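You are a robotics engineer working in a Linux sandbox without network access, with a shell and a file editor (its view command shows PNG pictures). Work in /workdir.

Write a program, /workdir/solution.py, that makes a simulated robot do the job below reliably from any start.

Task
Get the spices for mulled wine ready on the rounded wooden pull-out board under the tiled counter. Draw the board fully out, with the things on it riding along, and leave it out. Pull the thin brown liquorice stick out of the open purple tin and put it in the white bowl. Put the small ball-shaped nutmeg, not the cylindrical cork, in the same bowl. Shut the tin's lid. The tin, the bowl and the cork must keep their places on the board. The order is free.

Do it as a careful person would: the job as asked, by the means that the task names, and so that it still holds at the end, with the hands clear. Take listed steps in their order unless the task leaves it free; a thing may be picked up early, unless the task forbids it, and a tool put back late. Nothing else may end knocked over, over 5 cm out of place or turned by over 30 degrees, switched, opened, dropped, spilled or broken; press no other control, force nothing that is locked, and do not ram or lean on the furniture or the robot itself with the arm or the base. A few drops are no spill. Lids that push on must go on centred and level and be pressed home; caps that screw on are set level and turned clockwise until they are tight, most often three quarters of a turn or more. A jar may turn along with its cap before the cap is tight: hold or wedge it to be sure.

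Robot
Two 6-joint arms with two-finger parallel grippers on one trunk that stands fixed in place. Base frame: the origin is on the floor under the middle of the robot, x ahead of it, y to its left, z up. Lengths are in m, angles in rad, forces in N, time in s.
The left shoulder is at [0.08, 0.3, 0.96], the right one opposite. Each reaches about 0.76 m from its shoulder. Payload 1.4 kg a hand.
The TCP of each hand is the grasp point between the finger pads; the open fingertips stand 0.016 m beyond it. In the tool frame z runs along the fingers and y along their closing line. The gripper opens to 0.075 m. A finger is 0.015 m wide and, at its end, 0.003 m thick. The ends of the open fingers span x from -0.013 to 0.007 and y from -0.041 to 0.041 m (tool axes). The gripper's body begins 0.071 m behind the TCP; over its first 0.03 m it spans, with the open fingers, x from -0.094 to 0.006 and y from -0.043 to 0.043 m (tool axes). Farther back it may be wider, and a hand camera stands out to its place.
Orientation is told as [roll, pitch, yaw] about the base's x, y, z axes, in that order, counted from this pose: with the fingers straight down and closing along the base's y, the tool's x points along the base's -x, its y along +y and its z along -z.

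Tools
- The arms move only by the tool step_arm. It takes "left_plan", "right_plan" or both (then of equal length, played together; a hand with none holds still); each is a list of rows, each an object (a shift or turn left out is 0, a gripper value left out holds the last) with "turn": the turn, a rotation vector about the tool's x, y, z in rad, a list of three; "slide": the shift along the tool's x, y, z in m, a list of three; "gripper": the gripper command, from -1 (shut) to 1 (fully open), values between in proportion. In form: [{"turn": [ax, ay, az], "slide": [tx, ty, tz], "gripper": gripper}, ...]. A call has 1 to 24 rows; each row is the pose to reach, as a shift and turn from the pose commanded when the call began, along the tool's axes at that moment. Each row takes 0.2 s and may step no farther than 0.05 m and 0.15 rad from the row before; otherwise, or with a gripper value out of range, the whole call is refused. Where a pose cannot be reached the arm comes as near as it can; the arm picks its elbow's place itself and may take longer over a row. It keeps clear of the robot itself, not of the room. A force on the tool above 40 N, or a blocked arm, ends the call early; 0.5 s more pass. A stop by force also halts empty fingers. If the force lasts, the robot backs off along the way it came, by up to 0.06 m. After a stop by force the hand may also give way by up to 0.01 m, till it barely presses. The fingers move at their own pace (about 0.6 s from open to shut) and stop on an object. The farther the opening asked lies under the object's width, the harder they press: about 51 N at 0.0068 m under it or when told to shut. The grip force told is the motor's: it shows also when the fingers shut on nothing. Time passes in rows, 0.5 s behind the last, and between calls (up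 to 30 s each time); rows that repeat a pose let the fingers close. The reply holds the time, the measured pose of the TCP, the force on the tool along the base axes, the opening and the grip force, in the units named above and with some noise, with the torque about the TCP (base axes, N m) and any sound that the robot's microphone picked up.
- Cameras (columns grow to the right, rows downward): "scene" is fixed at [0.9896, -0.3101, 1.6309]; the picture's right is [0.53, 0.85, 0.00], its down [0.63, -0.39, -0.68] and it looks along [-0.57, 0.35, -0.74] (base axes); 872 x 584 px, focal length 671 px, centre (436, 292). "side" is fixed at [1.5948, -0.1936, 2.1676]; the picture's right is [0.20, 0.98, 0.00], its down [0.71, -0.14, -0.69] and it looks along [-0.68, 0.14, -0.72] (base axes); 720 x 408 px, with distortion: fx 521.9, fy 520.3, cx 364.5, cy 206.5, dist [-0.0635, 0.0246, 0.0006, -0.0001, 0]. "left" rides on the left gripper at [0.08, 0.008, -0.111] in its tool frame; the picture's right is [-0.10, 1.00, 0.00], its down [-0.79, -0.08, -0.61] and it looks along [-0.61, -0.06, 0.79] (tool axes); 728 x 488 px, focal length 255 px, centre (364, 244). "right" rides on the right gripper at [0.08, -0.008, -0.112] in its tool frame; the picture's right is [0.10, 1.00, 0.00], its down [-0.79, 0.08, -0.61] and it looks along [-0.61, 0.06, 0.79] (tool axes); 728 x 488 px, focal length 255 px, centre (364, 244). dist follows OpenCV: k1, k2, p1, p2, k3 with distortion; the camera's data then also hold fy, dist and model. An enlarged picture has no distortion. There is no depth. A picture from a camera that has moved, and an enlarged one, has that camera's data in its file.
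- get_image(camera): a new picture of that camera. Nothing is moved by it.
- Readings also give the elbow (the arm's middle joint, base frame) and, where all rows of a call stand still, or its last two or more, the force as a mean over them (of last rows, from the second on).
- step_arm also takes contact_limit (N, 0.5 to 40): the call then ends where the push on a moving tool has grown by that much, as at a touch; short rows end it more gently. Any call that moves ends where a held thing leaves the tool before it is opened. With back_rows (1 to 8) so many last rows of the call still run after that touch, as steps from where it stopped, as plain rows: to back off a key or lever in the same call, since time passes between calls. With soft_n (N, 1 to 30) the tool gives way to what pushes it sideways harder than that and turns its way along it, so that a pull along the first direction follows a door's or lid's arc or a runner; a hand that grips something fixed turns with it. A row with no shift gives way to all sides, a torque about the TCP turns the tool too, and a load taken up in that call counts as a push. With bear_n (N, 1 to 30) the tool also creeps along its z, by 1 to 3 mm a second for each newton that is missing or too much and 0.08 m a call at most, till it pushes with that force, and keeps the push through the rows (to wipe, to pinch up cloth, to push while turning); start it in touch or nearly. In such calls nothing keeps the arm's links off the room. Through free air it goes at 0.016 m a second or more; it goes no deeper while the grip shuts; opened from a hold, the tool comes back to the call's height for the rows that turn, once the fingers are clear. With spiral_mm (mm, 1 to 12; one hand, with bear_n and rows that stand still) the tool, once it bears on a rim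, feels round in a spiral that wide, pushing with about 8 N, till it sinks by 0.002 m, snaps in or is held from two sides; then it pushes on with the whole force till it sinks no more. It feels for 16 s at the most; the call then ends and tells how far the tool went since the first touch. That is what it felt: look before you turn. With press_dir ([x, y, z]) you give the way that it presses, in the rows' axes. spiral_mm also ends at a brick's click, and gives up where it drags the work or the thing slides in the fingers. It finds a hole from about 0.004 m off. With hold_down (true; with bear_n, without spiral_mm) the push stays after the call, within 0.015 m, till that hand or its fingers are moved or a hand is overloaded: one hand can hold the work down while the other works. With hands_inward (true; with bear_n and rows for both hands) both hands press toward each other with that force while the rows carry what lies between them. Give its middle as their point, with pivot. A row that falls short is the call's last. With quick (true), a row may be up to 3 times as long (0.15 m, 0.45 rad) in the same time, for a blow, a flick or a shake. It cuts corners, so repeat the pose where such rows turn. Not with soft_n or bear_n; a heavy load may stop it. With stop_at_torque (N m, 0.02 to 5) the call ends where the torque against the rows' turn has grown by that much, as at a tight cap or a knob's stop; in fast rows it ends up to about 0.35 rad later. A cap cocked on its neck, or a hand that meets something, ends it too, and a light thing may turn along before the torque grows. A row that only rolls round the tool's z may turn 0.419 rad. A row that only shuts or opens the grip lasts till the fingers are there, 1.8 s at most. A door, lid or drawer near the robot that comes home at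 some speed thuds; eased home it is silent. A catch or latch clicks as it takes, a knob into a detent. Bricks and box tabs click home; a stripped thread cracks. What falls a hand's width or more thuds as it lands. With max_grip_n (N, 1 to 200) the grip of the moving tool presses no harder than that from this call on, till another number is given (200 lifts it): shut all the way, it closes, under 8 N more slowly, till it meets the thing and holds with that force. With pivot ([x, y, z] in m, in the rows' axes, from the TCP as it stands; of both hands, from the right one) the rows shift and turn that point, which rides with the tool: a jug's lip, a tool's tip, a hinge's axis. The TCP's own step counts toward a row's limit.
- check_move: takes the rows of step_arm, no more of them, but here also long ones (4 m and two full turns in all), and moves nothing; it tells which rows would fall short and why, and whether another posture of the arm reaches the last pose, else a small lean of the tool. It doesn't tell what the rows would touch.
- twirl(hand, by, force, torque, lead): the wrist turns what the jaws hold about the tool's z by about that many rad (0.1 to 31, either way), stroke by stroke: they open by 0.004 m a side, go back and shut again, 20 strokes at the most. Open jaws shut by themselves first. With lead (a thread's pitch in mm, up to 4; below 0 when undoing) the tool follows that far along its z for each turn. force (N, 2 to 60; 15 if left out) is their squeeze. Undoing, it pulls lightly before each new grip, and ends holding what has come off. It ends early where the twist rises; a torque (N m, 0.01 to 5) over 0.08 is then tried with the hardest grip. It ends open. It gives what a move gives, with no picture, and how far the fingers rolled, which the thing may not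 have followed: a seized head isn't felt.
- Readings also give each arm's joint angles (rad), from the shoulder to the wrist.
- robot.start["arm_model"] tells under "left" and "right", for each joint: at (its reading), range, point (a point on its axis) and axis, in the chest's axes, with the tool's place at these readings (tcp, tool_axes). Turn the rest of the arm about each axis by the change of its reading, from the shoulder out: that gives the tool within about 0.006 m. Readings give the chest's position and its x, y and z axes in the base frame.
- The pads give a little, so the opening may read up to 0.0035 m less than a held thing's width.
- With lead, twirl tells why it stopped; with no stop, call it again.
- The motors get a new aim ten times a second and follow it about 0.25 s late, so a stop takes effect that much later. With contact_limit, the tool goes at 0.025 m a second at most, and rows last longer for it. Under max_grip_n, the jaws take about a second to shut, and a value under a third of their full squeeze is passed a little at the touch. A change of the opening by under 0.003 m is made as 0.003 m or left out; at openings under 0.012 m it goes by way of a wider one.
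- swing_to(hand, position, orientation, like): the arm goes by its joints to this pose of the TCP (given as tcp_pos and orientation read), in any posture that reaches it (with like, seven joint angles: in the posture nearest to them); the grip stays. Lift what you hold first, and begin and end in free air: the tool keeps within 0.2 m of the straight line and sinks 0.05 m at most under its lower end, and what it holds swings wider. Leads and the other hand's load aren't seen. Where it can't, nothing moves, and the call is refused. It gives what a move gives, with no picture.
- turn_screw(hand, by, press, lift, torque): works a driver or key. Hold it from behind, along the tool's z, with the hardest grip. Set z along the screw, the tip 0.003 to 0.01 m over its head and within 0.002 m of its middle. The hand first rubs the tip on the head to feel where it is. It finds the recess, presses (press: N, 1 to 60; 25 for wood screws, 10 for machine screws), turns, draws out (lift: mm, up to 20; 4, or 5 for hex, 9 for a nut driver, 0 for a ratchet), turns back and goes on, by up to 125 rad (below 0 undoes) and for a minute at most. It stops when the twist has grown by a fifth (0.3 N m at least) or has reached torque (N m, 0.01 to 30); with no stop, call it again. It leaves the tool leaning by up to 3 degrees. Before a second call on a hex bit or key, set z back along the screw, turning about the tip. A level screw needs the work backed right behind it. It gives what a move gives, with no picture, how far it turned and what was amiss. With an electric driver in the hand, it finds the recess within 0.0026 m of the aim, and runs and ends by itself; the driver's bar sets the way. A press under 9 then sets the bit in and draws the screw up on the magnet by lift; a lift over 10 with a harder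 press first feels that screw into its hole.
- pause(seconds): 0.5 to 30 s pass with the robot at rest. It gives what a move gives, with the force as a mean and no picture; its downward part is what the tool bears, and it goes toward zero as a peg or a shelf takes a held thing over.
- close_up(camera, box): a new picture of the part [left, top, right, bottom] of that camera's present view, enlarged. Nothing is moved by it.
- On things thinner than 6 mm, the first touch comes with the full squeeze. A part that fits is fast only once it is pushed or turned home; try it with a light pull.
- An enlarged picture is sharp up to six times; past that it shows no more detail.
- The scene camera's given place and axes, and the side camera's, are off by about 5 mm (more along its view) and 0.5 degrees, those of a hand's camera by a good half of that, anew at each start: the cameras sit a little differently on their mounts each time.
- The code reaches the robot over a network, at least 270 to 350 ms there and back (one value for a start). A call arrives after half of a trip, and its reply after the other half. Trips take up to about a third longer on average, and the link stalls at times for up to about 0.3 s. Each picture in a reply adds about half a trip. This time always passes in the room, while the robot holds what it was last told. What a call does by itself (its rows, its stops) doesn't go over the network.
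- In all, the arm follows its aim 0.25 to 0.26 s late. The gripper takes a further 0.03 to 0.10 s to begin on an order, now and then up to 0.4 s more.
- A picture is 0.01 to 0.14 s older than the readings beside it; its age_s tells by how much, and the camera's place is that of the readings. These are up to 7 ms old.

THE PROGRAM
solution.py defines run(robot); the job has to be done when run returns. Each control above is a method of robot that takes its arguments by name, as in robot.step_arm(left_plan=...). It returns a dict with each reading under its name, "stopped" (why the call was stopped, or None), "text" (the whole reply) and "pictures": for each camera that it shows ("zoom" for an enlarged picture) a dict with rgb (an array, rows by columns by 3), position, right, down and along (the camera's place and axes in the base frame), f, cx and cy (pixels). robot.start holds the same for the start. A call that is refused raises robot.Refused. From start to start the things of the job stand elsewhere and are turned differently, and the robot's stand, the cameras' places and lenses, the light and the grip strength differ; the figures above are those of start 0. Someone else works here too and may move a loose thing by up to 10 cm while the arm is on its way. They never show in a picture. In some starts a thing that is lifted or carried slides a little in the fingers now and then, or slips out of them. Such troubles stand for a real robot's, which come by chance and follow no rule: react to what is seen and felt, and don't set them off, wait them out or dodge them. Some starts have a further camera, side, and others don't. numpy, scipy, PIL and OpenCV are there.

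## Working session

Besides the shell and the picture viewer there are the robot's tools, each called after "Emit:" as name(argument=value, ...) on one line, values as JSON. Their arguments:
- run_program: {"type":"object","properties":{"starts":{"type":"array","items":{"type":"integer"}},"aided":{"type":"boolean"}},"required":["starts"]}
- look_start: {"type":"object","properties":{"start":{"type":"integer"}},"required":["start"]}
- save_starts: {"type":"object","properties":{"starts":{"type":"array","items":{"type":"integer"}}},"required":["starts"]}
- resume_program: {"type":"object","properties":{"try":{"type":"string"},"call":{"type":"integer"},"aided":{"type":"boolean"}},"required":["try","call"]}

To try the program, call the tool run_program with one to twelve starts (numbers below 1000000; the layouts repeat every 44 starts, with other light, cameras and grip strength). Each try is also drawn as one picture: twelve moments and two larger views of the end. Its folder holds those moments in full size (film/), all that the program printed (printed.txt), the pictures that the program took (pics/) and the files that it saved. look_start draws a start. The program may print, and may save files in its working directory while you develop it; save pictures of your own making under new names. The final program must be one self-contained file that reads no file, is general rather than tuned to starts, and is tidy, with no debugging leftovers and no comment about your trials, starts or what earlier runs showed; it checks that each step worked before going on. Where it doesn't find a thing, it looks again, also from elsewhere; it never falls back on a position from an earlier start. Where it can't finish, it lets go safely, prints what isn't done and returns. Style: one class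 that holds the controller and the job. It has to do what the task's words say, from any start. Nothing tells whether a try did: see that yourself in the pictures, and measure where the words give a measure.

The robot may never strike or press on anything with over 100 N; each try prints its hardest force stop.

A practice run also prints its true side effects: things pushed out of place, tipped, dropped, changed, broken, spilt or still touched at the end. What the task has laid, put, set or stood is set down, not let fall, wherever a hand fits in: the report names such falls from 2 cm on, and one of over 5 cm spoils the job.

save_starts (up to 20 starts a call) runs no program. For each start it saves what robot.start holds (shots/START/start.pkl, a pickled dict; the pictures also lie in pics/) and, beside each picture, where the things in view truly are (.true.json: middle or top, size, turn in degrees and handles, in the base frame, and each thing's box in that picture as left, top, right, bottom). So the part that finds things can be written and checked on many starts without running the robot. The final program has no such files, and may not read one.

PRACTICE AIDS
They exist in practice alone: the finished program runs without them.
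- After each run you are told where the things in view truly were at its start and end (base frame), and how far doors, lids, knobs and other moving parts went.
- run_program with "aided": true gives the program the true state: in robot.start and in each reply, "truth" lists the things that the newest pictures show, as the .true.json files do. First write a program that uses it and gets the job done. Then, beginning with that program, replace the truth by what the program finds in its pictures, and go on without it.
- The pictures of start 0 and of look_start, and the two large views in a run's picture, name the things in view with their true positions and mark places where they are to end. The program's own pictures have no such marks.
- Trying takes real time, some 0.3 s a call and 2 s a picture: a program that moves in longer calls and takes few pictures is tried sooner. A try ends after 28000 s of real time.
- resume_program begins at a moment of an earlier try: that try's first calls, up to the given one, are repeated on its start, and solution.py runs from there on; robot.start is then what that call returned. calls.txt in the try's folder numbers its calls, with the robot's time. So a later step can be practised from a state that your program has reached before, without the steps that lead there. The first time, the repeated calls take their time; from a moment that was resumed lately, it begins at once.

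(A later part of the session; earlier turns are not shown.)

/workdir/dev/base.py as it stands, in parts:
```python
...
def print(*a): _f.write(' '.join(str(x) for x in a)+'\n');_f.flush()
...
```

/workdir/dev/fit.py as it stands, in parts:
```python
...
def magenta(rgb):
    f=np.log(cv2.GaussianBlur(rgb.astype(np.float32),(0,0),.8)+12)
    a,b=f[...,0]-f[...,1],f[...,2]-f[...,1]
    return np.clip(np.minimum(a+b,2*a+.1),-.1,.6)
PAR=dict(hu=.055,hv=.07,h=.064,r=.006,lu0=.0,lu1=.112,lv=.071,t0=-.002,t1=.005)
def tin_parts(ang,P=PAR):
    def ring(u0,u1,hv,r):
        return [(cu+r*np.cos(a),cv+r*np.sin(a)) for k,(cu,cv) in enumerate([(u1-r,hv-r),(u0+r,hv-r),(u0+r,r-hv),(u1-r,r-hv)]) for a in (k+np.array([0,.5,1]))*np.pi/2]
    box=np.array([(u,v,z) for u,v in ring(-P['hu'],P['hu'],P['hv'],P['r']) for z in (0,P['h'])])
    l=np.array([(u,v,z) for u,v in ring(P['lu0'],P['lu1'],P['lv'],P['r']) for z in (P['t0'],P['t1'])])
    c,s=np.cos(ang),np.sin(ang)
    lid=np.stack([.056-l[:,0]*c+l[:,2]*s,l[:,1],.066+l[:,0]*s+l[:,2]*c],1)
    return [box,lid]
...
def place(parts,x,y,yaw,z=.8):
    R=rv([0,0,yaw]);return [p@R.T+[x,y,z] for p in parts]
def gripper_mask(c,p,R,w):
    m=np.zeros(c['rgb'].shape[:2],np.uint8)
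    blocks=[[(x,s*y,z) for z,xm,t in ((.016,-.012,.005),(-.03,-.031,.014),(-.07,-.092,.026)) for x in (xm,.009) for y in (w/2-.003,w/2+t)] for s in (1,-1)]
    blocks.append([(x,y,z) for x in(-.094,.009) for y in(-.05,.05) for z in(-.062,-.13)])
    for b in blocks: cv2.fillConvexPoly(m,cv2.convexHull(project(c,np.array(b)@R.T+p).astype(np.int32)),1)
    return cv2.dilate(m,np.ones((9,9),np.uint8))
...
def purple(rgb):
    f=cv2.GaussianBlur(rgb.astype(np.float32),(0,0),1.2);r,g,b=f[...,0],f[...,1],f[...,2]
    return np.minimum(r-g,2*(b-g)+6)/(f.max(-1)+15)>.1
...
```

View /workdir/dev/m0.png

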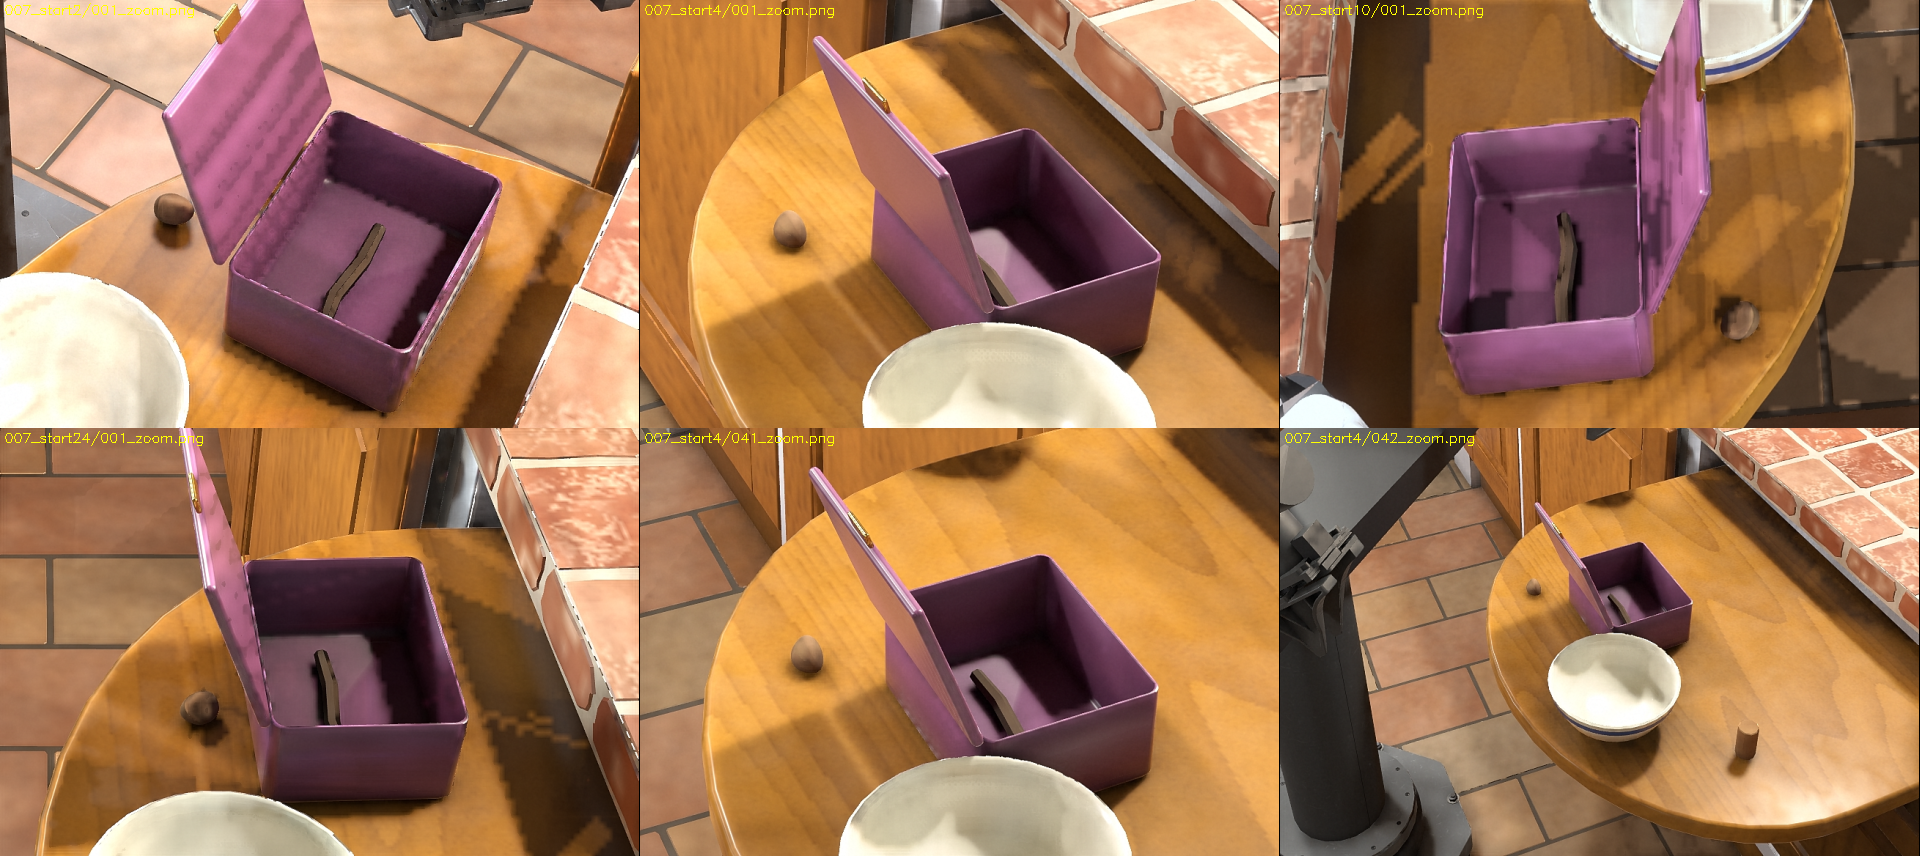

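View /workdir/dev/a.png

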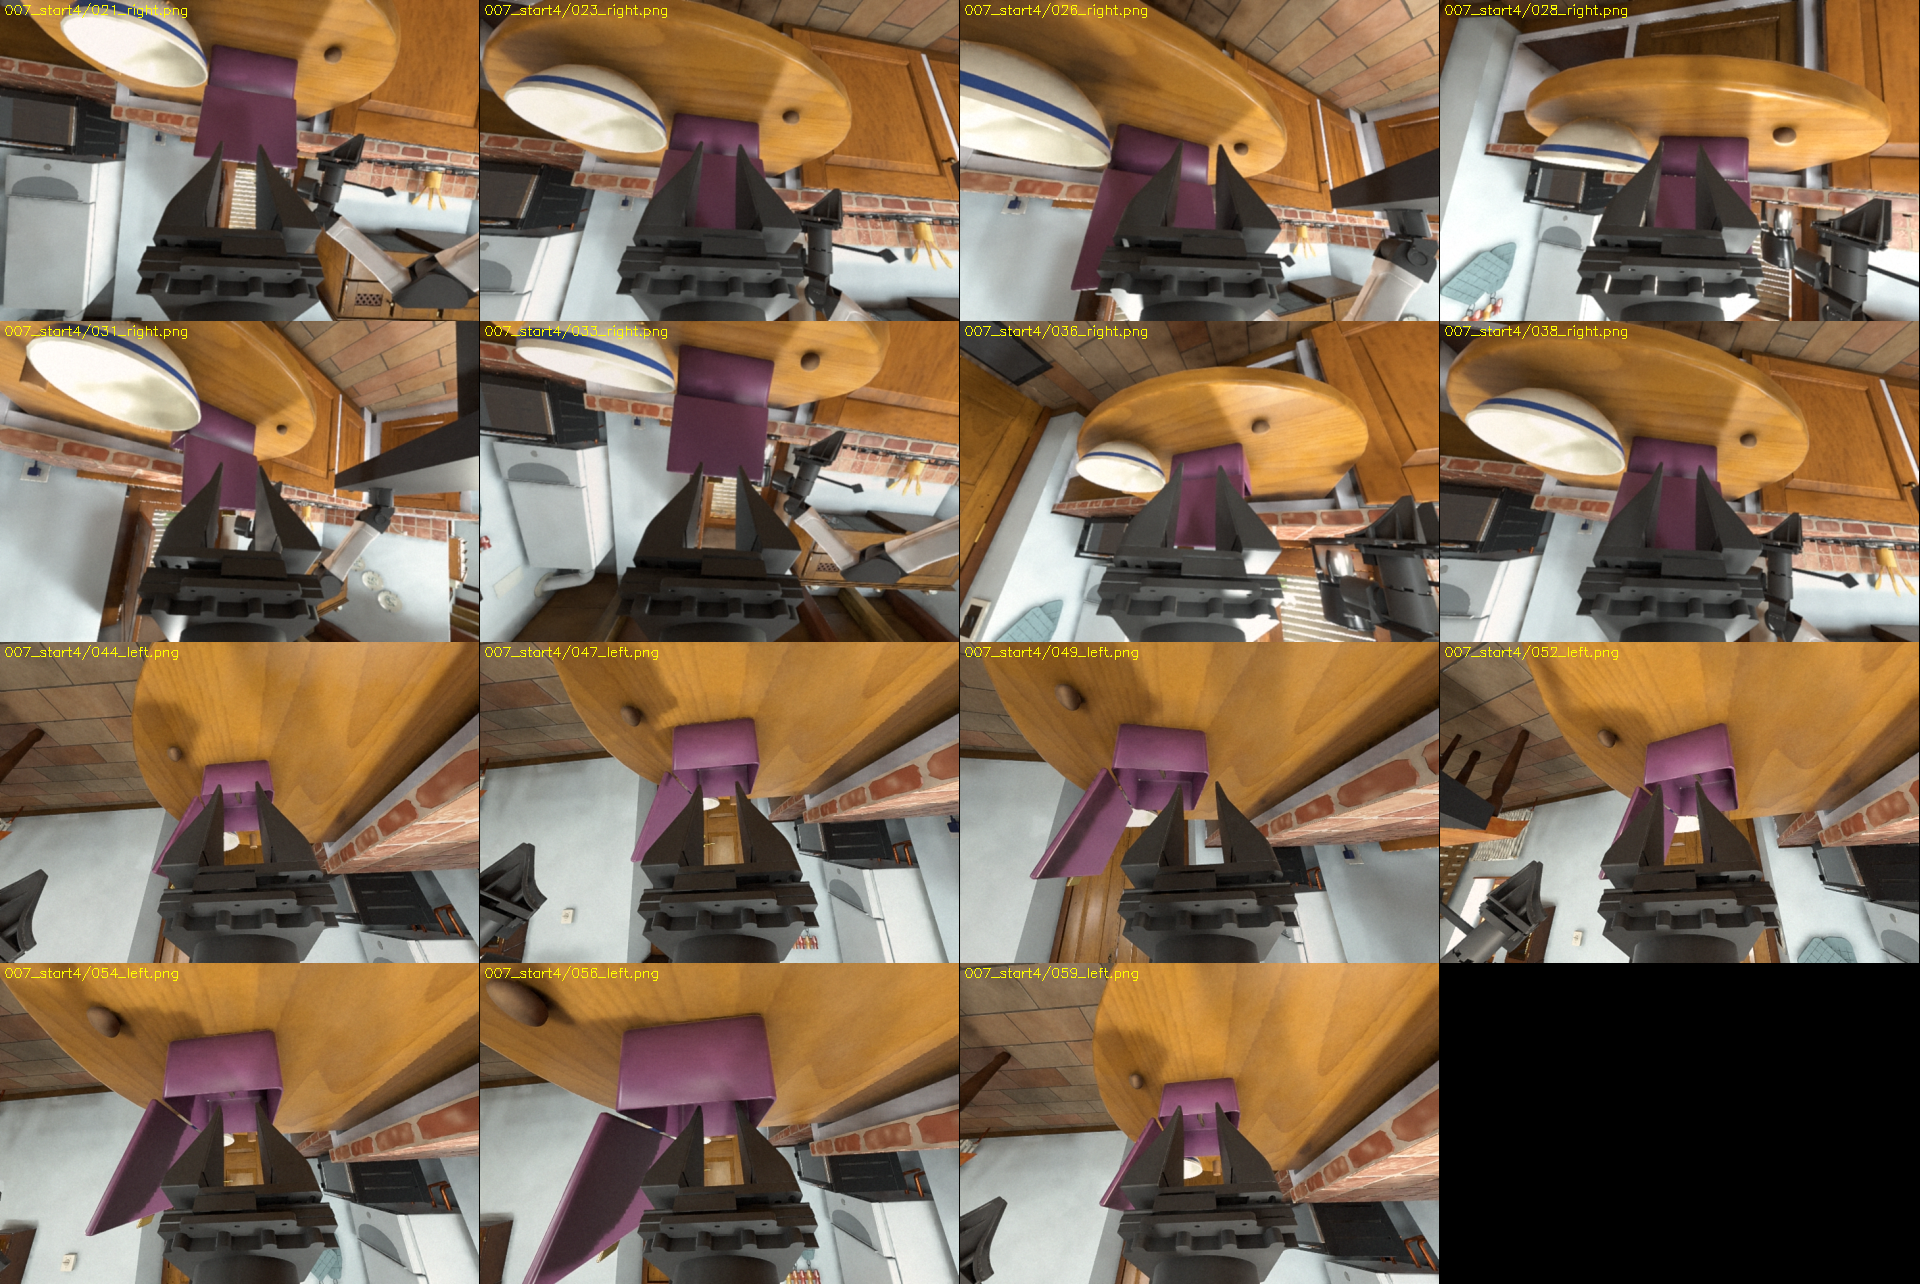

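```bash
mkdir -p /workdir/dev/n; cd /workdir/dev/n; cat > e.py <<'E'
import numpy as np,cv2,pickle,glob,sys
from scipy.spatial.transform import Rotation as Rot
from scipy.ndimage import map_coordinates
np.set_printoptions(precision=4,suppress=True,linewidth=220)
sys.path.insert(0,'/workdir/dev')
import kin,fit as F0
from fit import rv,magenta,purple,tin_parts,place,gripper_mask
D0=np.diag([-1.,1,-1])
def axes(c): return np.stack([c['right'],c['down'],c['along']],1)
def pix(c,P): return P[...,:2]/np.maximum(P[...,2:],1e-2)*c['f']+[c['cx']-.5,c['cy']-.5]
def outline(c,parts,gap):
    px=[pix(c,p).astype(np.float32) for p in parts];hulls=[cv2.convexHull(p,returnPoints=False)[:,0] for p in px];out=[];off=np.cumsum([0]+[len(p) for p in parts])
    for k,h in enumerate(hulls):
        for i,j in zip(h,np.roll(h,-1)):
            L=np.linalg.norm(px[k][j]-px[k][i]);n=min(int(L/gap+.5),80)
            for t in (np.arange(n)+.5)/max(n,1):
                q=pix(c,parts[k][i]*(1-t)+parts[k][j]*t)
                if all(cv2.pointPolygonTest(px[m][hulls[m]],(float(q[0]),float(q[1])),True)<-2 for m in range(len(parts)) if m!=k):
                    e=(px[k][j]-px[k][i])/L;out.append((off[k]+i,off[k]+j,t,e[1],-e[0]))
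    return np.array(out)
def fit(c,F,shape,x0,mu,P,hidden=None,radii=(12,8,6,4,2.5,2,2),gap=5,dbg=None):
    x=np.array(x0,float);H,W=F.shape;Pi=np.linalg.inv(P)
    for rad in radii:
        o=outline(c,shape(x),gap);i,j,t,n=o[:,0].astype(int),o[:,1].astype(int),o[:,2:3],o[:,3:]
        def at(x):
            P=np.vstack(shape(x));return pix(c,P[i]*(1-t)+P[j]*t)
        q=at(x);ok=(q>3).all(1)&(q[:,0]<W-4)&(q[:,1]<H-4)
        if hidden is not None: ok&=hidden[np.clip(q[:,1],0,H-1).astype(int),np.clip(q[:,0],0,W-1).astype(int)]==0
        w=max(2,int(rad/3));d=np.arange(-int(2*rad)-w,int(2*rad)+w+1)
        S=q[:,None]+d[None,:,None]*n[:,None];pr=map_coordinates(F,[S[...,1],S[...,0]],order=1,mode='nearest')
        cs=np.cumsum(pr,1);st=((cs[:,w-1:-w-1]-cs[:,:-2*w]+pr[:,:-2*w])-(cs[:,2*w:]-cs[:,w:-w]))/w;d=d[w:-w]
        if hidden is not None:
            st=st*(map_coordinates(hidden,[S[:,w:-w,1],S[:,w:-w,0]],order=0,mode='nearest')==0)
        g=np.maximum(st,0)**3*np.exp(-.5*(d/rad)**2);pk=g.argmax(1)
        g=np.maximum(st,0)**3*(np.abs(d[None]-d[pk][:,None])<=w);r=(g*d).sum(1)/(g.sum(1)+1e-9);wt=np.clip(st[np.arange(len(pk)),pk]/.3,0,1)**2*ok
        J=np.stack([((at(x+np.eye(len(x))[k]*1e-4)-q)*n).sum(1)/1e-4 for k in range(len(x))],1)
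        dx=np.zeros(len(x));s=rad/2
        for _ in range(6):
            e=r-J@dx;ww=wt/(1+(e/s)**2)**2/s**2/8
            A=(J.T*ww)@J
            dx=np.linalg.solve(A+Pi,(J.T*ww)@r-Pi@(x-mu))
        x+=dx
    e=r-J@dx;good=(np.abs(e)<2)&(wt>.3)
    if dbg is not None: dbg.update(q=at(x),good=good,ok=ok,e=e,wt=wt,A=A,b=(J.T*ww)@e)
    return x,good.sum()/max(ok.sum(),1),good.sum()
def coarse(c,mask,shape,x0,steps,hidden=None,k=4):
    m=cv2.resize(mask.astype(np.float32),None,fx=1/k,fy=1/k,interpolation=cv2.INTER_AREA)
    see=np.ones_like(m) if hidden is None else 1-cv2.resize(hidden.astype(np.float32),m.shape[::-1],interpolation=cv2.INTER_AREA)
    m*=see
    def score(y):
        im=np.zeros(m.shape,np.uint8)
        for P in shape(x0+y@steps): cv2.fillConvexPoly(im,cv2.convexHull(np.clip(pix(c,P)/k*16-6,-1e5,1e5).astype(np.int32)),1,shift=4)
        i=(im*m).sum();return i/((im*see).sum()+m.sum()-i+1)-.004*(y@y)
    y=np.zeros(len(steps));best=score(y)
    for sc in (1,.5,.25,.12):
        for _ in range(12):
            tr=[y+s*sc*d for d in np.eye(len(y)) for s in (1,-1)];v=[score(t) for t in tr]
            if max(v)<=best:break
            best=max(v);y=tr[int(np.argmax(v))]
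    return x0+y@steps,best
def load(pat): return [(f,pickle.load(open(f,'rb'))) for f in sorted(glob.glob(pat))]
E
cat > dims.py <<'E'
from e import *
D=[(f,o) for f,o in load('/workdir/runs/00[567]_*/o*.pkl') if 'zoom' in o['pictures'] and o['tag']=='tin']
keys=list(F0.PAR);v=np.array([F0.PAR[k] for k in keys])
X={}
for it in range(3):
    A=np.eye(len(v))/.003**2;b=A@(np.array([F0.PAR[k] for k in keys])-v)
    for f,o in D:
        c=o['pictures']['zoom'];t=o['T']['sweet tin']['centre'];ang=np.radians(o['T']['sweet tin lid']['now'])
        def shape(x): return [(Q-c['position'])@axes(c) for Q in place(tin_parts(ang,dict(zip(keys,x[4:]))),*x[:3],z=x[3])]
        mu=np.r_[t[0],t[1],np.radians(-135),.8,v];P=np.diag(np.r_[.02,.02,.05,.005,np.ones(len(v))*1e-5]**2)
        x0=X.get(f,mu).copy();x0[4:]=v
        if f not in X: x0,iou=coarse(c,purple(c['rgb']),shape,mu,np.eye(len(mu))[:2]*.01)
        dbg={};x,sc,n=fit(c,magenta(c['rgb']),shape,x0,mu,P,dbg=dbg,radii=(12,8,6,4,4,4));X[f]=x
        I=dbg['A'].copy();I[:4,:4]+=np.linalg.inv(P[:4,:4]);K=I[4:,:4]@np.linalg.inv(I[:4,:4])
        A+=I[4:,4:]-K@I[:4,4:];b+=dbg['b'][4:]
        if it==2:
            print(f[-22:],(x[:2]-t[:2])*1000,np.degrees(x[2]).round(1),x[3].round(4),round(sc,2),n,np.median(abs(dbg['e'])).round(2))
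    v=v+np.linalg.solve(A,b);print(dict(zip(keys,v.round(4))))
E
python3 dims.py
```

```text
{'hu': np.float64(0.055), 'hv': np.float64(0.0699), 'h': np.float64(0.0636), 'r': np.float64(0.0065), 'lu0': np.float64(-0.0011), 'lu1': np.float64(0.1115), 'lv': np.float64(0.0708), 't0': np.float64(-0.0011), 't1': np.float64(0.0055)}
{'hu': np.float64(0.0549), 'hv': np.float64(0.0696), 'h': np.float64(0.0637), 'r': np.float64(0.0066), 'lu0': np.float64(-0.0015), 'lu1': np.float64(0.1111), 'lv': np.float64(0.0703), 't0': np.float64(-0.0006), 't1': np.float64(0.0058)}
ns/006_start0/o000.pkl [-2.715  5.11 ] -135.3 0.8043 0.81 252 0.71
ns/006_start0/o001.pkl [-6.811  6.992] -135.2 0.804 0.7 220 0.93
s/006_start31/o000.pkl [1.225 1.168] -135.1 0.796 0.7 224 0.8
s/006_start31/o001.pkl [-1.409  4.401] -135.1 0.7948 0.79 250 0.55
s/007_start10/o000.pkl [ 8.132 -1.02 ] -135.1 0.7998 0.81 253 1.06
s/007_start10/o009.pkl [ 8.814 -1.438] -134.9 0.7991 0.87 270 0.98
s/007_start15/o000.pkl [ 3.732 -7.859] -134.5 0.801 0.81 257 0.66
s/007_start15/o009.pkl [ 3.838 -8.126] -134.6 0.8015 0.8 254 0.61
ns/007_start2/o000.pkl [-14.162   7.123] -135.2 0.7996 0.59 180 0.72
ns/007_start2/o009.pkl [-13.817   7.176] -135.1 0.7998 0.59 180 0.74
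s/007_start24/o000.pkl [-19.243  10.867] -135.3 0.7917 0.8 243 0.51
s/007_start24/o009.pkl [-20.185  11.465] -135.2 0.7925 0.79 238 0.43
ns/007_start4/o000.pkl [6.345 1.646] -136.3 0.7999 0.5 152 1.5
ns/007_start4/o009.pkl [6.363 2.06 ] -135.6 0.7989 0.6 187 1.08
ns/007_start9/o000.pkl [8.45  3.813] -134.2 0.8072 0.75 237 0.83
ns/007_start9/o009.pkl [8.254 3.964] -134.2 0.8069 0.72 228 0.81
{'hu': np.float64(0.0548), 'hv': np.float64(0.0694), 'h': np.float64(0.0638), 'r': np.float64(0.0066), 'lu0': np.float64(-0.0015), 'lu1': np.float64(0.1109), 'lv': np.float64(0.0701), 't0': np.float64(-0.0003), 't1': np.float64(0.006)}
```

```bash
cd /workdir/dev/n; cat > hq.py <<'E'
from e import *
PAR=dict(hu=.055,hv=.0697,h=.064,r=.0065,lu0=-.001,lu1=.111,lv=.07,t0=0,t1=.006)
out=[]
for f,o in load('/workdir/runs/00[567]_*/o*.pkl'):
    for h in ('left','right'):
        if h not in o['pictures']: continue
        c=o['pictures'][h];L=o['last'];T=o['T'];t=T['sweet tin']['centre'];ang=np.radians(T['sweet tin lid']['now'])
        p=np.array(L[h+'_tcp_pos']);R=Rot.from_euler('xyz',L[h+'_orientation']).as_matrix()@D0;q=np.array(L[h+'_joint angles'])[kin.IDX]
        parts=place(tin_parts(ang,PAR),t[0],t[1],np.radians(T['sweet tin']['yaw']+90))
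        A=axes(c)
        def shape(x): return [((Q-p-x[:3])@rv(x[3:])+p-c['position'])@A for Q in parts]
        hid=gripper_mask(c,p,R,L[h+'_gripper_width']);sig=np.array([.012]*3+[.06]*3)
        x0,iou=coarse(c,purple(c['rgb']),shape,np.zeros(6),np.diag(sig),hid)
        dbg={};x,sc,n=fit(c,magenta(c['rgb']),shape,x0,np.zeros(6),np.diag(sig**2),hid,dbg=dbg)
        pf,Rf=kin.fk(h,q)
        sd=np.sqrt(np.diag(np.linalg.inv(dbg['A']+np.diag(sig**-2.))))
        print(f[14:-4],h[0],(x[:3]*1000).round(1),np.degrees(x[3:]).round(1),round(sc,2),n,'sd',(sd[:3]*1000).round(1),np.degrees(sd[3:]).round(1),'fk',((pf-p)*1000).round(1))
        out.append(dict(f=f,h=h,x=x,sc=sc,n=n,A=dbg['A'],b=dbg['b'],q=q,p=p,R=R,t=np.array(t)))
pickle.dump(out,open('hq.pkl','wb'))
E
python3 hq.py > hq.txt; wc -l hq.txt; grep -E "007_start(4|9|24)" hq.txt
```

```text
144 hq.txt
007_start24/o001 r [-0.5  0.9  1.7] [ 0.1  0.1 -0.3] 0.91 91 sd [2.4 1.7 2.7] [0.7 0.6 1. ] fk [-0.1 -0.  -0.7]
007_start24/o002 r [ 2.2  0.6 -0.1] [ 0.1  0.4 -0.5] 1.0 65 sd [3.3 2.1 4.5] [1.2 1.5 1.3] fk [ 0.1 -0.  -0.3]
007_start24/o003 r [-2.8  0.6  1. ] [-0.1  0.2 -0.2] 0.96 49 sd [5.5 3.7 6. ] [1.9 2.2 1.4] fk [-0.1  0.3  0.1]
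007_start24/o004 r [ 2.  -1.7  0.4] [0.3 0.6 0.2] 0.93 41 sd [7.8 9.7 6.9] [2.2 1.9 2. ] fk [-0.5 -0.4 -0.6]
007_start24/o005 r [-1.4  1.1  0.1] [ 0.4 -0.1 -0.1] 0.88 57 sd [3.4 5.4 5.1] [1.7 1.5 0.9] fk [-0.1  0.2  0.2]
007_start24/o006 r [-1.9 -0.4  2.8] [ 0.4 -0.1 -0.4] 0.93 107 sd [2.5 2.1 3.2] [0.8 0.8 1. ] fk [ 0.   0.1 -0. ]
007_start24/o007 r [ 0.6  0.9 -0.9] [ 0.   0.1 -0.5] 0.9 38 sd [7.5 7.1 7.5] [2.1 1.9 1.3] fk [-0.1  0.4  0. ]
007_start24/o008 r [ 1.1  2.7 -0.2] [ 0.   0.5 -0.1] 1.0 62 sd [4.8 2.1 5.3] [1.4 2.1 1.5] fk [0.4 0.  0.3]
007_start24/o011 l [-4.4  9.  -9.6] [1.5 3.  0. ] 0.98 57 sd [3.6 4.  5. ] [1.4 0.9 1.9] fk [-0.1  0.2 -0.4]
007_start24/o012 l [ -3.7   4.7 -15.6] [1.3 3.  0.6] 0.95 98 sd [1.3 2.2 2.1] [1.  0.4 1.1] fk [-0.2  0.5 -0.3]
007_start24/o013 l [ -5.8   7.5 -12. ] [1.1 3.  0.6] 0.83 116 sd [1.  1.4 2.2] [1.  0.4 0.7] fk [-0.2 -0.3 -0.2]
007_start24/o014 l [-3.7  5.6 -9.9] [2.1 3.1 0.1] 0.94 92 sd [1.3 1.9 2.6] [1.2 0.6 0.8] fk [-0.2 -0.2 -0.2]
007_start24/o015 l [-5.   8.3 -7. ] [1.4 2.7 0.8] 0.88 114 sd [1.1 1.8 2. ] [1.6 0.4 1.2] fk [-0.2 -0.3 -0.1]
007_start24/o016 l [ -4.5   5.  -12.1] [2.1 2.7 0.9] 0.83 113 sd [0.6 1.2 0.8] [0.8 0.3 1.2] fk [-0.3 -0.7  0.1]
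007_start24/o017 l [ -2.6   7.7 -13. ] [1.7 3.3 0.8] 0.76 151 sd [0.3 0.4 0.4] [0.4 0.2 0.5] fk [-0.1  0.3 -0.2]
007_start24/o018 l [-7.4  4.2 -9.9] [2.1 1.8 0.1] 1.0 45 sd [4.9 3.9 4.7] [1.6 1.5 2. ] fk [-0.6  0.2  0.3]
007_start4/o001 r [-1.8 -0.6  2.2] [-2.  -1.1  1.3] 0.95 96 sd [2.6 1.7 2.1] [0.7 0.6 1. ] fk [ 0.1 -0.2  0.1]
007_start4/o002 r [-1.4 -1.7 -0.7] [-1.3 -0.5  1.6] 1.0 57 sd [5.2 2.3 5.5] [1.5 2.2 1.5] fk [ 0.1 -0.1  0. ]
007_start4/o003 r [-2.2  1.9 -0.5] [-1.3 -1.   0.7] 0.9 45 sd [8.8 7.2 7.6] [1.9 2.2 1.4] fk [ 0.6 -0.1  0.3]
007_start4/o004 r [-1.5 -0.7 -3. ] [-1.1  0.2  1.4] 0.97 35 sd [7.9 9.5 7. ] [2.2 2.  2.2] fk [ 0.2  0.3 -0. ]
007_start4/o005 r [ 0.2 -0.2  3.9] [-0.6 -1.4  1.5] 0.73 51 sd [3.5 5.5 5.3] [1.7 1.4 0.9] fk [0.1 0.4 0.1]
007_start4/o006 r [-2.8 -0.4  2.1] [-2.3 -1.4  0.8] 0.97 107 sd [2.5 2.1 3.3] [0.8 0.8 1. ] fk [ 0.2 -0.2  0.3]
007_start4/o007 r [-3.9  1.6 -3.5] [-0.8  0.6  1.6] 1.0 30 sd [9.5 7.9 9.4] [2.3 2.1 1.4] fk [0.4 0.  0.3]
007_start4/o008 r [-2.6 -0.2 -0.9] [-1.1 -0.5  1.8] 1.0 57 sd [5.3 2.4 5.7] [1.4 2.2 1.5] fk [0.5 0.6 0.4]
007_start4/o011 l [ -3.4  12.9 -12.4] [2.7 4.2 1.2] 0.95 60 sd [4.1 4.6 4.9] [1.5 0.8 2.3] fk [-0.1 -0.5 -0. ]
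007_start4/o012 l [  0.4  11.  -20.7] [ 2.7  4.2 -0.2] 0.97 93 sd [2.  2.5 2.5] [1.1 0.5 1.5] fk [ 0.  -0.2  0.3]
007_start4/o013 l [  0.7  15.3 -16.8] [ 2.4  4.5 -0.8] 0.97 139 sd [1.  1.1 2.2] [0.9 0.3 0.6] fk [-0.2  0.2 -0.6]
007_start4/o014 l [ -2.6  11.8 -16.8] [ 2.4  2.9 -0.1] 0.9 79 sd [1.8 1.8 3. ] [1.3 1.  0.8] fk [0.2 0.1 0.1]
007_start4/o015 l [  2.4  15.2 -17.5] [ 2.5  4.4 -0.7] 0.93 125 sd [1.  0.7 1.2] [0.8 0.3 1. ] fk [ 0.1 -0.1  0.3]
007_start4/o016 l [  3.7  14.1 -19.5] [ 3.   4.7 -0.8] 0.86 155 sd [0.4 0.5 0.6] [0.6 0.2 0.8] fk [-0.6 -0.5  0.2]
007_start4/o017 l [ -4.3  12.2 -13.8] [2.3 4.  0.9] 0.93 71 sd [3.3 3.4 4. ] [1.5 0.7 2.1] fk [-0.1 -0.3  0.5]
007_start9/o001 r [-0.8 -8.7 -8.1] [-4.2  3.6 -0.3] 1.0 82 sd [3.  2.4 2.5] [0.9 0.7 1.2] fk [0.1 0.  0. ]
007_start9/o002 r [ -3.1 -12.1  -9.2] [-2.8  1.9 -0.5] 0.96 45 sd [6.  5.1 6.3] [2.1 2.  2.2] fk [-0.2  0.8  0.6]
007_start9/o003 r [ -0.3  -8.  -12.2] [-2.3  1.1 -0.8] 0.95 39 sd [8.9 7.6 7.5] [2.  2.2 1.6] fk [ 0.1 -0.4  0.3]
007_start9/o004 r [  1.   -5.8 -14.8] [-2.2  2.1 -0.4] 0.85 29 sd [ 8.6 10.1  6.9] [2.3 2.1 2.7] fk [0.3 0.5 0.4]
007_start9/o005 r [ -0.8 -10.4 -10.2] [-1.9  2.4  0.8] 0.84 53 sd [3.3 3.7 4.4] [1.4 1.  1. ] fk [ 0.1  0.1 -0.2]
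007_start9/o006 r [  3.7  -7.2 -12.8] [-4.1  3.5 -0.2] 0.94 92 sd [3.  2.2 4.1] [1.  0.9 1.2] fk [ 0.2 -0.1 -0.3]
007_start9/o007 r [-2.5 -8.3 -9.5] [-2.8  1.7 -0.1] 0.92 33 sd [9.4 8.3 9.5] [2.1 2.  1.6] fk [-0.3 -0.  -0.4]
007_start9/o008 r [-5.5 -9.2 -9. ] [-3.1  1.5 -0.6] 1.0 46 sd [5.8 3.5 6.1] [1.7 2.2 1.9] fk [-0.2 -0.2 -0.6]
007_start9/o011 l [-0.3  0.1  4.8] [-1.7  1.1  2.5] 0.91 70 sd [3.6 5.  4.2] [2.1 0.8 2.1] fk [-0.3 -0.1  0.1]
007_start9/o012 l [-5.9  5.5  3.6] [-5.3  0.3  0.9] 0.95 122 sd [1.3 2.1 2. ] [0.9 0.4 0.9] fk [0.5 0.4 0.3]
007_start9/o013 l [-4.2  5.4  3.9] [-4.6  0.1  1.7] 0.89 141 sd [0.8 1.1 1.6] [0.7 0.3 0.5] fk [-0.1  0.   0. ]
007_start9/o014 l [-4.9 -0.2  5.1] [-2.1  0.6  3.3] 0.88 102 sd [1.1 2.9 2.4] [1.7 0.4 0.9] fk [-0.2  0.4 -0.2]
007_start9/o015 l [-3.1 -0.3 -0.1] [-1.3  0.1  3.9] 0.82 109 sd [0.7 1.6 1.2] [1.2 0.4 1. ] fk [-0.3 -0.1 -0.6]
007_start9/o016 l [-4.5 -2.   2.7] [-1.5  0.6  3.8] 0.88 132 sd [0.6 1.4 0.8] [1.1 0.3 1. ] fk [ 0.1 -0.1  0.8]
007_start9/o017 l [-5.6  2.8  7.3] [-2.8  0.4  1.9] 0.74 131 sd [0.3 0.8 0.7] [0.6 0.2 0.6] fk [-0.1 -0.4  0.1]
007_start9/o018 l [-1.3 -2.   4.2] [-1.8  1.   2.7] 0.9 71 sd [2.8 4.9 4.1] [2.1 0.8 1.9] fk [-0.2  0.3  0.3]
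```

```bash
cd /workdir/dev/n; cat > hq2.py <<'E'
from e import *
D=[d for d in pickle.load(open('hq.pkl','rb')) if d['sc']>.65 and d['n']>25]
sig=np.array([.012]*3+[.06]*3)
def jac(h,q):
    p,R=kin.fk(h,q);J=[]
    for k in range(6):
        p1,R1=kin.fk(h,q+np.eye(6)[k]*1e-5);J.append(np.r_[p1-p,Rot.from_matrix(R1@R.T).as_rotvec()]/1e-5)
    return np.array(J).T
G={}
for d in D: G.setdefault((d['f'].split('/')[-2],d['h']),[]).append(d)
for key,L in G.items():
    if len(L)<5: continue
    P0=np.diag(np.r_[[.03]*6,[.003]*3]**2);I=np.linalg.inv(P0);b=np.zeros(9)
    for d in L:
        J=jac(d['h'],d['q']);d['G']=np.c_[J,np.r_[d['R'],np.zeros((3,3))]]
        A=d['A']+1e-6*np.eye(6);d['z']=d['x']+np.linalg.solve(A+.01*np.diag(sig**-2.),d['x']/sig**2)
        N=J@np.diag(np.array([.002,.002,.002,.01,.01,.01])**2)@J.T
        d['W']=np.linalg.inv(np.linalg.inv(A)+N);I+=d['G'].T@d['W']@d['G'];b+=d['G'].T@d['W']@d['z']
    m=np.linalg.solve(I,b);print(key,'dq',np.degrees(m[:6]).round(1),'cam',(m[6:]*1000).round(1))
    prev=None
    for d in L:
        r=d['z']-d['G']@m;J=d['G'][:,:6];Q=np.diag(np.array([.006,.006,.006,.02,.02,.02])**2)
        e=Q@J.T@np.linalg.solve(J@Q@J.T+np.linalg.inv(d['A']+1e-6*np.eye(6)),r);x=J@e
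        if key[0] in('007_start9','007_start4','007_start2'):print('   ',d['f'][-8:-4],'q',d['q'].round(2),'e',np.degrees(e).round(1),'dp',(x[:3]*1000).round(1),'chi',(r@d['A']@r).round(0))
        d['dp']=np.linalg.norm(x[:3])
    print('   rms dp',np.sqrt(np.mean([d['dp']**2 for d in L])).round(4),'max',max(d['dp'] for d in L).round(4))
E
python3 hq2.py
```

```text
('005_start0', 'left') dq [ 0.4 -1.   1.8 -3.1  0.   0. ] cam [ 0.1 -4.1 -2. ]
   rms dp 0.0014 max 0.002
('005_start22', 'left') dq [-0.3 -1.8  2.1 -1.6 -1.   2.3] cam [ 3.8 -1.2  1. ]
   rms dp 0.0083 max 0.0135
('006_start0', 'left') dq [ 0.4 -0.6  1.  -2.4 -0.3  0.3] cam [ 4.4 -3.   1.1]
   rms dp 0.0012 max 0.0014
('006_start31', 'left') dq [ 0.1 -0.9  1.2  0.9  1.3 -1. ] cam [-0.7  0.8  3.2]
   rms dp 0.0025 max 0.0031
('007_start10', 'right') dq [ 0.1 -0.4  0.7  0.5  0.6 -3.2] cam [ 0.5  1.9 -3.7]
   rms dp 0.0013 max 0.0024
('007_start10', 'left') dq [-1.5 -1.   1.9 -2.2 -3.7  1.5] cam [ 2.7 -0.8 -3.1]
   rms dp 0.0026 max 0.0047
('007_start15', 'right') dq [-0.3 -1.   1.3 -0.1 -0.7  1. ] cam [-2.3  0.3 -3.2]
   rms dp 0.0016 max 0.0024
('007_start15', 'left') dq [-0.1  0.9 -0.5  2.   0.1  0.1] cam [-1.8  4.   2. ]
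   rms dp 0.0014 max 0.0019
('007_start2', 'right') dq [ 0.4 -0.6  1.1 -0.7  0.7 -0.3] cam [-1.9  0.7 -2.8]
    o001 q [ 0.76  0.3   1.83  0.08  1.55 -0.02] e [ 0.1 -0.1 -0.1 -0.2  0.2 -0. ] dp [0.4 0.6 1.4] chi 23.0
    o002 q [0.8  0.64 1.35 0.51 1.58 0.01] e [-0.1  0.   0.   0.   0.1  0.4] dp [ 0.7 -0.9 -0.5] chi 22.0
    o003 q [ 0.77  0.71  1.4   0.45  1.37 -0.3 ] e [0.  0.  0.  0.1 0.3 0.1] dp [-0.1 -0.4 -0.3] chi 4.0
    o004 q [0.87 0.62 1.7  0.12 1.86 0.31] e [-0.1  0.   0.   0.2 -0.2  0.3] dp [-0.9 -0.4 -1.1] chi 7.0
    o005 q [ 0.57  0.45  1.61  0.44  1.08 -0.56] e [-0.   0.  -0.  -0.4  0.2  0. ] dp [2.  0.3 0.5] chi 23.0
    o006 q [ 0.8   0.22  2.23 -0.52  1.57  0.  ] e [ 0.1 -0.2 -0.  -0.   0.3 -0.4] dp [0.3 0.1 2.1] chi 73.0
    o007 q [0.96 0.69 1.13 0.88 1.9  0.63] e [ 0.1  0.   0.   0.2 -0.5  0.1] dp [-1.9  0.6 -0.9] chi 21.0
    o008 q [0.81 0.68 1.34 0.54 1.6  0.03] e [ 0.1  0.1  0.   0.1 -0.1  0. ] dp [-1.1  0.1 -1. ] chi 10.0
   rms dp 0.0017 max 0.0022
('007_start2', 'left') dq [-0.8 -2.1  2.6 -3.4 -0.8 -0.9] cam [-1.2 -1.9 -1.1]
    o011 q [-0.04  0.27  1.68  0.89  1.26 -0.77] e [ 0.   0.1  0.  -0.2 -0.1  0.1] dp [ 0.8 -0.6 -0.6] chi 3.0
    o012 q [-0.12  0.14  1.95  0.5   0.97 -0.75] e [-0.1 -0.1 -0.  -0.  -0.1  0.1] dp [0.3 0.6 0.8] chi 15.0
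    o013 q [-0.03  0.26  1.83  0.51  1.26 -0.46] e [-0.3 -0.1 -0.1  0.3 -0.1 -0.3] dp [-0.   2.4  0.8] chi 35.0
    o014 q [-0.03  0.35  1.68  0.78  1.05 -0.99] e [ 0.1  0.   0.  -0.1 -0.1 -0.2] dp [ 0.2 -0.9 -0.2] chi 8.0
    o015 q [ 0.12  0.57  1.4   0.89  1.34 -0.65] e [ 0.   0.1  0.1 -0.2 -0.  -0.3] dp [ 0.2  0.1 -1.5] chi 15.0
    o016 q [ 0.04  0.38  1.8   0.44  1.13 -0.63] e [ 0.2  0.1  0.1 -0.3 -0.   0. ] dp [ 0.3 -1.4 -1. ] chi 15.0
    o017 q [ 0.05  0.39  1.84  0.24  1.08 -0.56] e [ 0.2 -0.3  0.   0.1  0.6  0.3] dp [-0.1 -0.1  1.2] chi 14.0
    o018 q [-0.04  0.29  1.7   0.87  1.24 -0.78] e [ 0.   0.  -0.  -0.1 -0.1 -0.1] dp [ 0.4 -0.3  0.1] chi 2.0
   rms dp 0.0015 max 0.0026
('007_start24', 'right') dq [-0.1 -0.3  0.9 -0.7 -0.1  0.3] cam [-3.   0.6  0.2]
   rms dp 0.0011 max 0.0017
('007_start24', 'left') dq [ 0.   0.8 -0.1  2.6  1.3 -0.2] cam [-1.2  4.6  1.9]
   rms dp 0.0016 max 0.0029
('007_start4', 'right') dq [-0.1 -0.2  0.4  0.3 -0.1 -2.7] cam [-1.2  1.2 -1.2]
    o001 q [ 0.16 -0.04  2.19  0.13  1.08 -0.4 ] e [ 0.  -0.1 -0.1 -0.1  0.1 -0.2] dp [0.7 0.  1.3] chi 21.0
    o002 q [ 0.31  0.25  1.93  0.4   1.3  -0.39] e [-0.   0.1  0.  -0.1  0.3  0.1] dp [ 0.4 -1.  -0.7] chi 16.0
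    o003 q [ 0.28  0.37  1.92  0.43  1.13 -0.75] e [ 0.1 -0.   0.   0.1  0.3 -0. ] dp [-0.4 -0.4 -0.4] chi 5.0
    o004 q [ 0.36  0.21  2.3  -0.13  1.51 -0.06] e [-0.1  0.   0.   0.3  0.1  0.4] dp [-0.9 -1.2 -1.2] chi 11.0
    o005 q [ 0.    0.32  1.72  0.83  0.82 -1.19] e [-0.1 -0.1 -0.1 -0.4 -0.1  0.1] dp [ 2.1 -0.4  1.5] chi 38.0
    o006 q [ 0.09 -0.1   2.57 -0.44  0.92 -0.28] e [ 0.  -0.1 -0.  -0.1 -0.1 -0.4] dp [0.3 0.3 1.1] chi 26.0
    o007 q [0.53 0.11 1.99 0.52 1.7  0.23] e [ 0.1  0.   0.1  0.4 -0.5  0.2] dp [-2.4  0.9 -1.2] chi 28.0
    o008 q [ 0.32  0.25  1.93  0.42  1.32 -0.39] e [ 0.1  0.1  0.   0.  -0.  -0. ] dp [-0.5  0.3 -0.7] chi 5.0
   rms dp 0.0018 max 0.0028
('007_start4', 'left') dq [-1.5  1.8 -1.5  5.  -1.1 -1.7] cam [-4.1  3.   4.9]
    o011 q [ 0.52  0.5   1.36  0.86  1.47 -0.24] e [-0.1 -0.1 -0.   0.   0.2  0.1] dp [0.5 1.1 0.4] chi 9.0
    o012 q [ 0.49  0.34  1.76  0.29  1.36 -0.22] e [ 0.1  0.2  0.1  0.2 -0.  -0.3] dp [-1.5 -0.1 -2.8] chi 128.0
    o013 q [ 0.5   0.5   1.5   0.51  1.55 -0.01] e [ 0.  -0.  -0.  -0.  -0.2 -0.2] dp [-0.3 -0.6  0.4] chi 14.0
    o014 q [ 0.5   0.56  1.4   0.64  1.28 -0.46] e [ 0.1 -0.   0.   0.1  0.2 -0.3] dp [-0.4  0.1 -0.3] chi 5.0
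    o015 q [ 0.53  0.63  1.41  0.42  1.4  -0.21] e [-0.1 -0.  -0.1  0.1 -0.1  0.1] dp [0.3 0.6 0.6] chi 14.0
    o016 q [ 0.55  0.7   1.42  0.25  1.4  -0.17] e [-0.1  0.1 -0.2  0.1 -0.3  0.4] dp [ 0.4 -0.5  0.2] chi 49.0
    o017 q [ 0.52  0.53  1.38  0.83  1.45 -0.24] e [ 0.1 -0.   0.   0.1  0.  -0.3] dp [-0.4 -0.1  0.1] chi 7.0
   rms dp 0.0014 max 0.0032
('007_start9', 'right') dq [-0.4  1.2 -1.2  3.7  0.4 -0.8] cam [-0.4 -1.3 -1. ]
    o001 q [ 0.66  0.34  1.8   0.07  1.48 -0.1 ] e [-0.  -0.2 -0.1  0.7 -0.   0.1] dp [-1.4 -1.1 -0.2] chi 23.0
    o002 q [ 0.7   0.64  1.34  0.53  1.52 -0.07] e [-0.1 -0.  -0.  -0.   0.2  0.1] dp [ 0.8 -0.6  0.3] chi 6.0
    o003 q [ 0.68  0.73  1.37  0.48  1.32 -0.38] e [ 0.  -0.  -0.  -0.1  0.3 -0.1] dp [ 0.8 -0.2  0.3] chi 3.0
    o004 q [0.76 0.61 1.71 0.09 1.79 0.23] e [-0.   0.   0.   0.1 -0.1  0.3] dp [-0.5 -0.2 -0.6] chi 1.0
    o005 q [ 0.47  0.5   1.52  0.52  1.02 -0.65] e [-0.1  0.1  0.   0.   0.  -0.3] dp [ 0.4 -0.7 -0.8] chi 4.0
    o006 q [ 0.67  0.23  2.22 -0.54  1.46 -0.05] e [-0.   0.1 -0.   0.4  0.1  0.2] dp [-0.4 -0.7 -2.3] chi 60.0
    o007 q [0.87 0.66 1.19 0.83 1.85 0.54] e [ 0.1 -0.  -0.  -0.2 -0.4 -0.1] dp [-0.4  2.   0.6] chi 12.0
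    o008 q [ 0.72  0.67  1.31  0.56  1.54 -0.05] e [ 0.1  0.  -0.  -0.1 -0.1 -0.2] dp [-0.1  1.1  0.3] chi 9.0
   rms dp 0.0015 max 0.0025
('007_start9', 'left') dq [-1.7 -1.1  2.1 -1.8 -3.   2.7] cam [-0.8 -1.6 -2.3]
    o011 q [ 0.04  0.39  1.54  0.9   1.29 -0.69] e [-0.1  0.1 -0.  -0.1  0.3  0.5] dp [ 0.3  1.1 -0.4] chi 19.0
    o012 q [-0.02  0.23  1.83  0.46  1.03 -0.64] e [-0.2 -0.1 -0.1  0.1 -0.5  0.2] dp [-0.1  0.3  1.7] chi 52.0
    o013 q [ 0.05  0.38  1.67  0.52  1.3  -0.39] e [-0.4 -0.2 -0.2  0.4 -0.4 -0.2] dp [-0.2  2.4  1.7] chi 52.0
    o014 q [ 0.04  0.47  1.52  0.8   1.08 -0.91] e [ 0.1  0.   0.  -0.1 -0.  -0. ] dp [ 0.1 -0.7 -0.2] chi 4.0
    o015 q [ 0.18  0.71  1.17  0.96  1.36 -0.58] e [ 0.3  0.2  0.2 -0.1  0.5 -0.4] dp [-0.6 -0.4 -2.9] chi 143.0
    o016 q [ 0.11  0.5   1.61  0.47  1.17 -0.56] e [ 0.4  0.2  0.1 -0.5  0.3  0.2] dp [ 0.5 -2.6 -1.9] chi 60.0
    o017 q [ 0.12  0.51  1.66  0.28  1.12 -0.5 ] e [ 0.2 -0.2 -0.1  0.   0.3 -0.1] dp [ 0.3 -1.2  2. ] chi 37.0
    o018 q [ 0.04  0.4   1.56  0.88  1.27 -0.69] e [ 0.   0.1  0.  -0.1 -0.   0.3] dp [ 0.2 -0.3 -0.7] chi 2.0
   rms dp 0.0022 max 0.0033
```

```bash
cd /workdir/dev/n; cat > fg.py <<'E'
from e import *
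ims=[]
for s in range(12):
  S=pickle.load(open(f'/workdir/shots/{s}/start.pkl','rb'))
  for h in ('left','right'):
    c=S['pictures'][h];p=np.array(S[h+'_tcp_pos']);R=Rot.from_euler('xyz',S[h+'_orientation']).as_matrix()@D0
    if s<3:print(s,h,R.T@(c['position']-p),(R.T@axes(c)).T.ravel().round(3))
    im=cv2.resize(c['rgb'][180:380,200:530,::-1],None,fx=1.45,fy=1.45)
    for sg in(1,-1):
      for P in ([.007,sg*.0375,.016],[.007,sg*.0405,.016],[.007,sg*.0375,-.03],[0.007,sg*.0375,-.06]):
        q=(pix(c,(p+R@P-c['position'])@axes(c))+.5-[200,180])*1.45;cv2.circle(im,tuple(int(v) for v in q),2,(0,255,0),-1)
    ims.append(im)
cv2.imwrite('/workdir/dev/a.png',np.vstack([np.hstack(ims[i:i+4]) for i in range(0,16,4)]))
E
python3 fg.py
```

```text
0 left [ 0.079  0.009 -0.111] [-0.096  0.995  0.002 -0.787 -0.075 -0.612 -0.609 -0.061  0.791]
0 right [ 0.08  -0.008 -0.112] [ 0.099  0.995  0.    -0.787  0.078 -0.612 -0.609  0.06   0.791]
1 left [ 0.078  0.007 -0.112] [-0.096  0.995  0.    -0.787 -0.075 -0.612 -0.609 -0.059  0.791]
1 right [ 0.081 -0.008 -0.112] [ 0.099  0.995  0.001 -0.786  0.079 -0.613 -0.61   0.06   0.79 ]
2 left [ 0.082  0.006 -0.111] [-0.097  0.995 -0.001 -0.787 -0.078 -0.611 -0.609 -0.059  0.791]
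2 right [ 0.08  -0.007 -0.112] [ 0.097  0.995 -0.001 -0.788  0.076 -0.611 -0.608  0.06   0.791]
```

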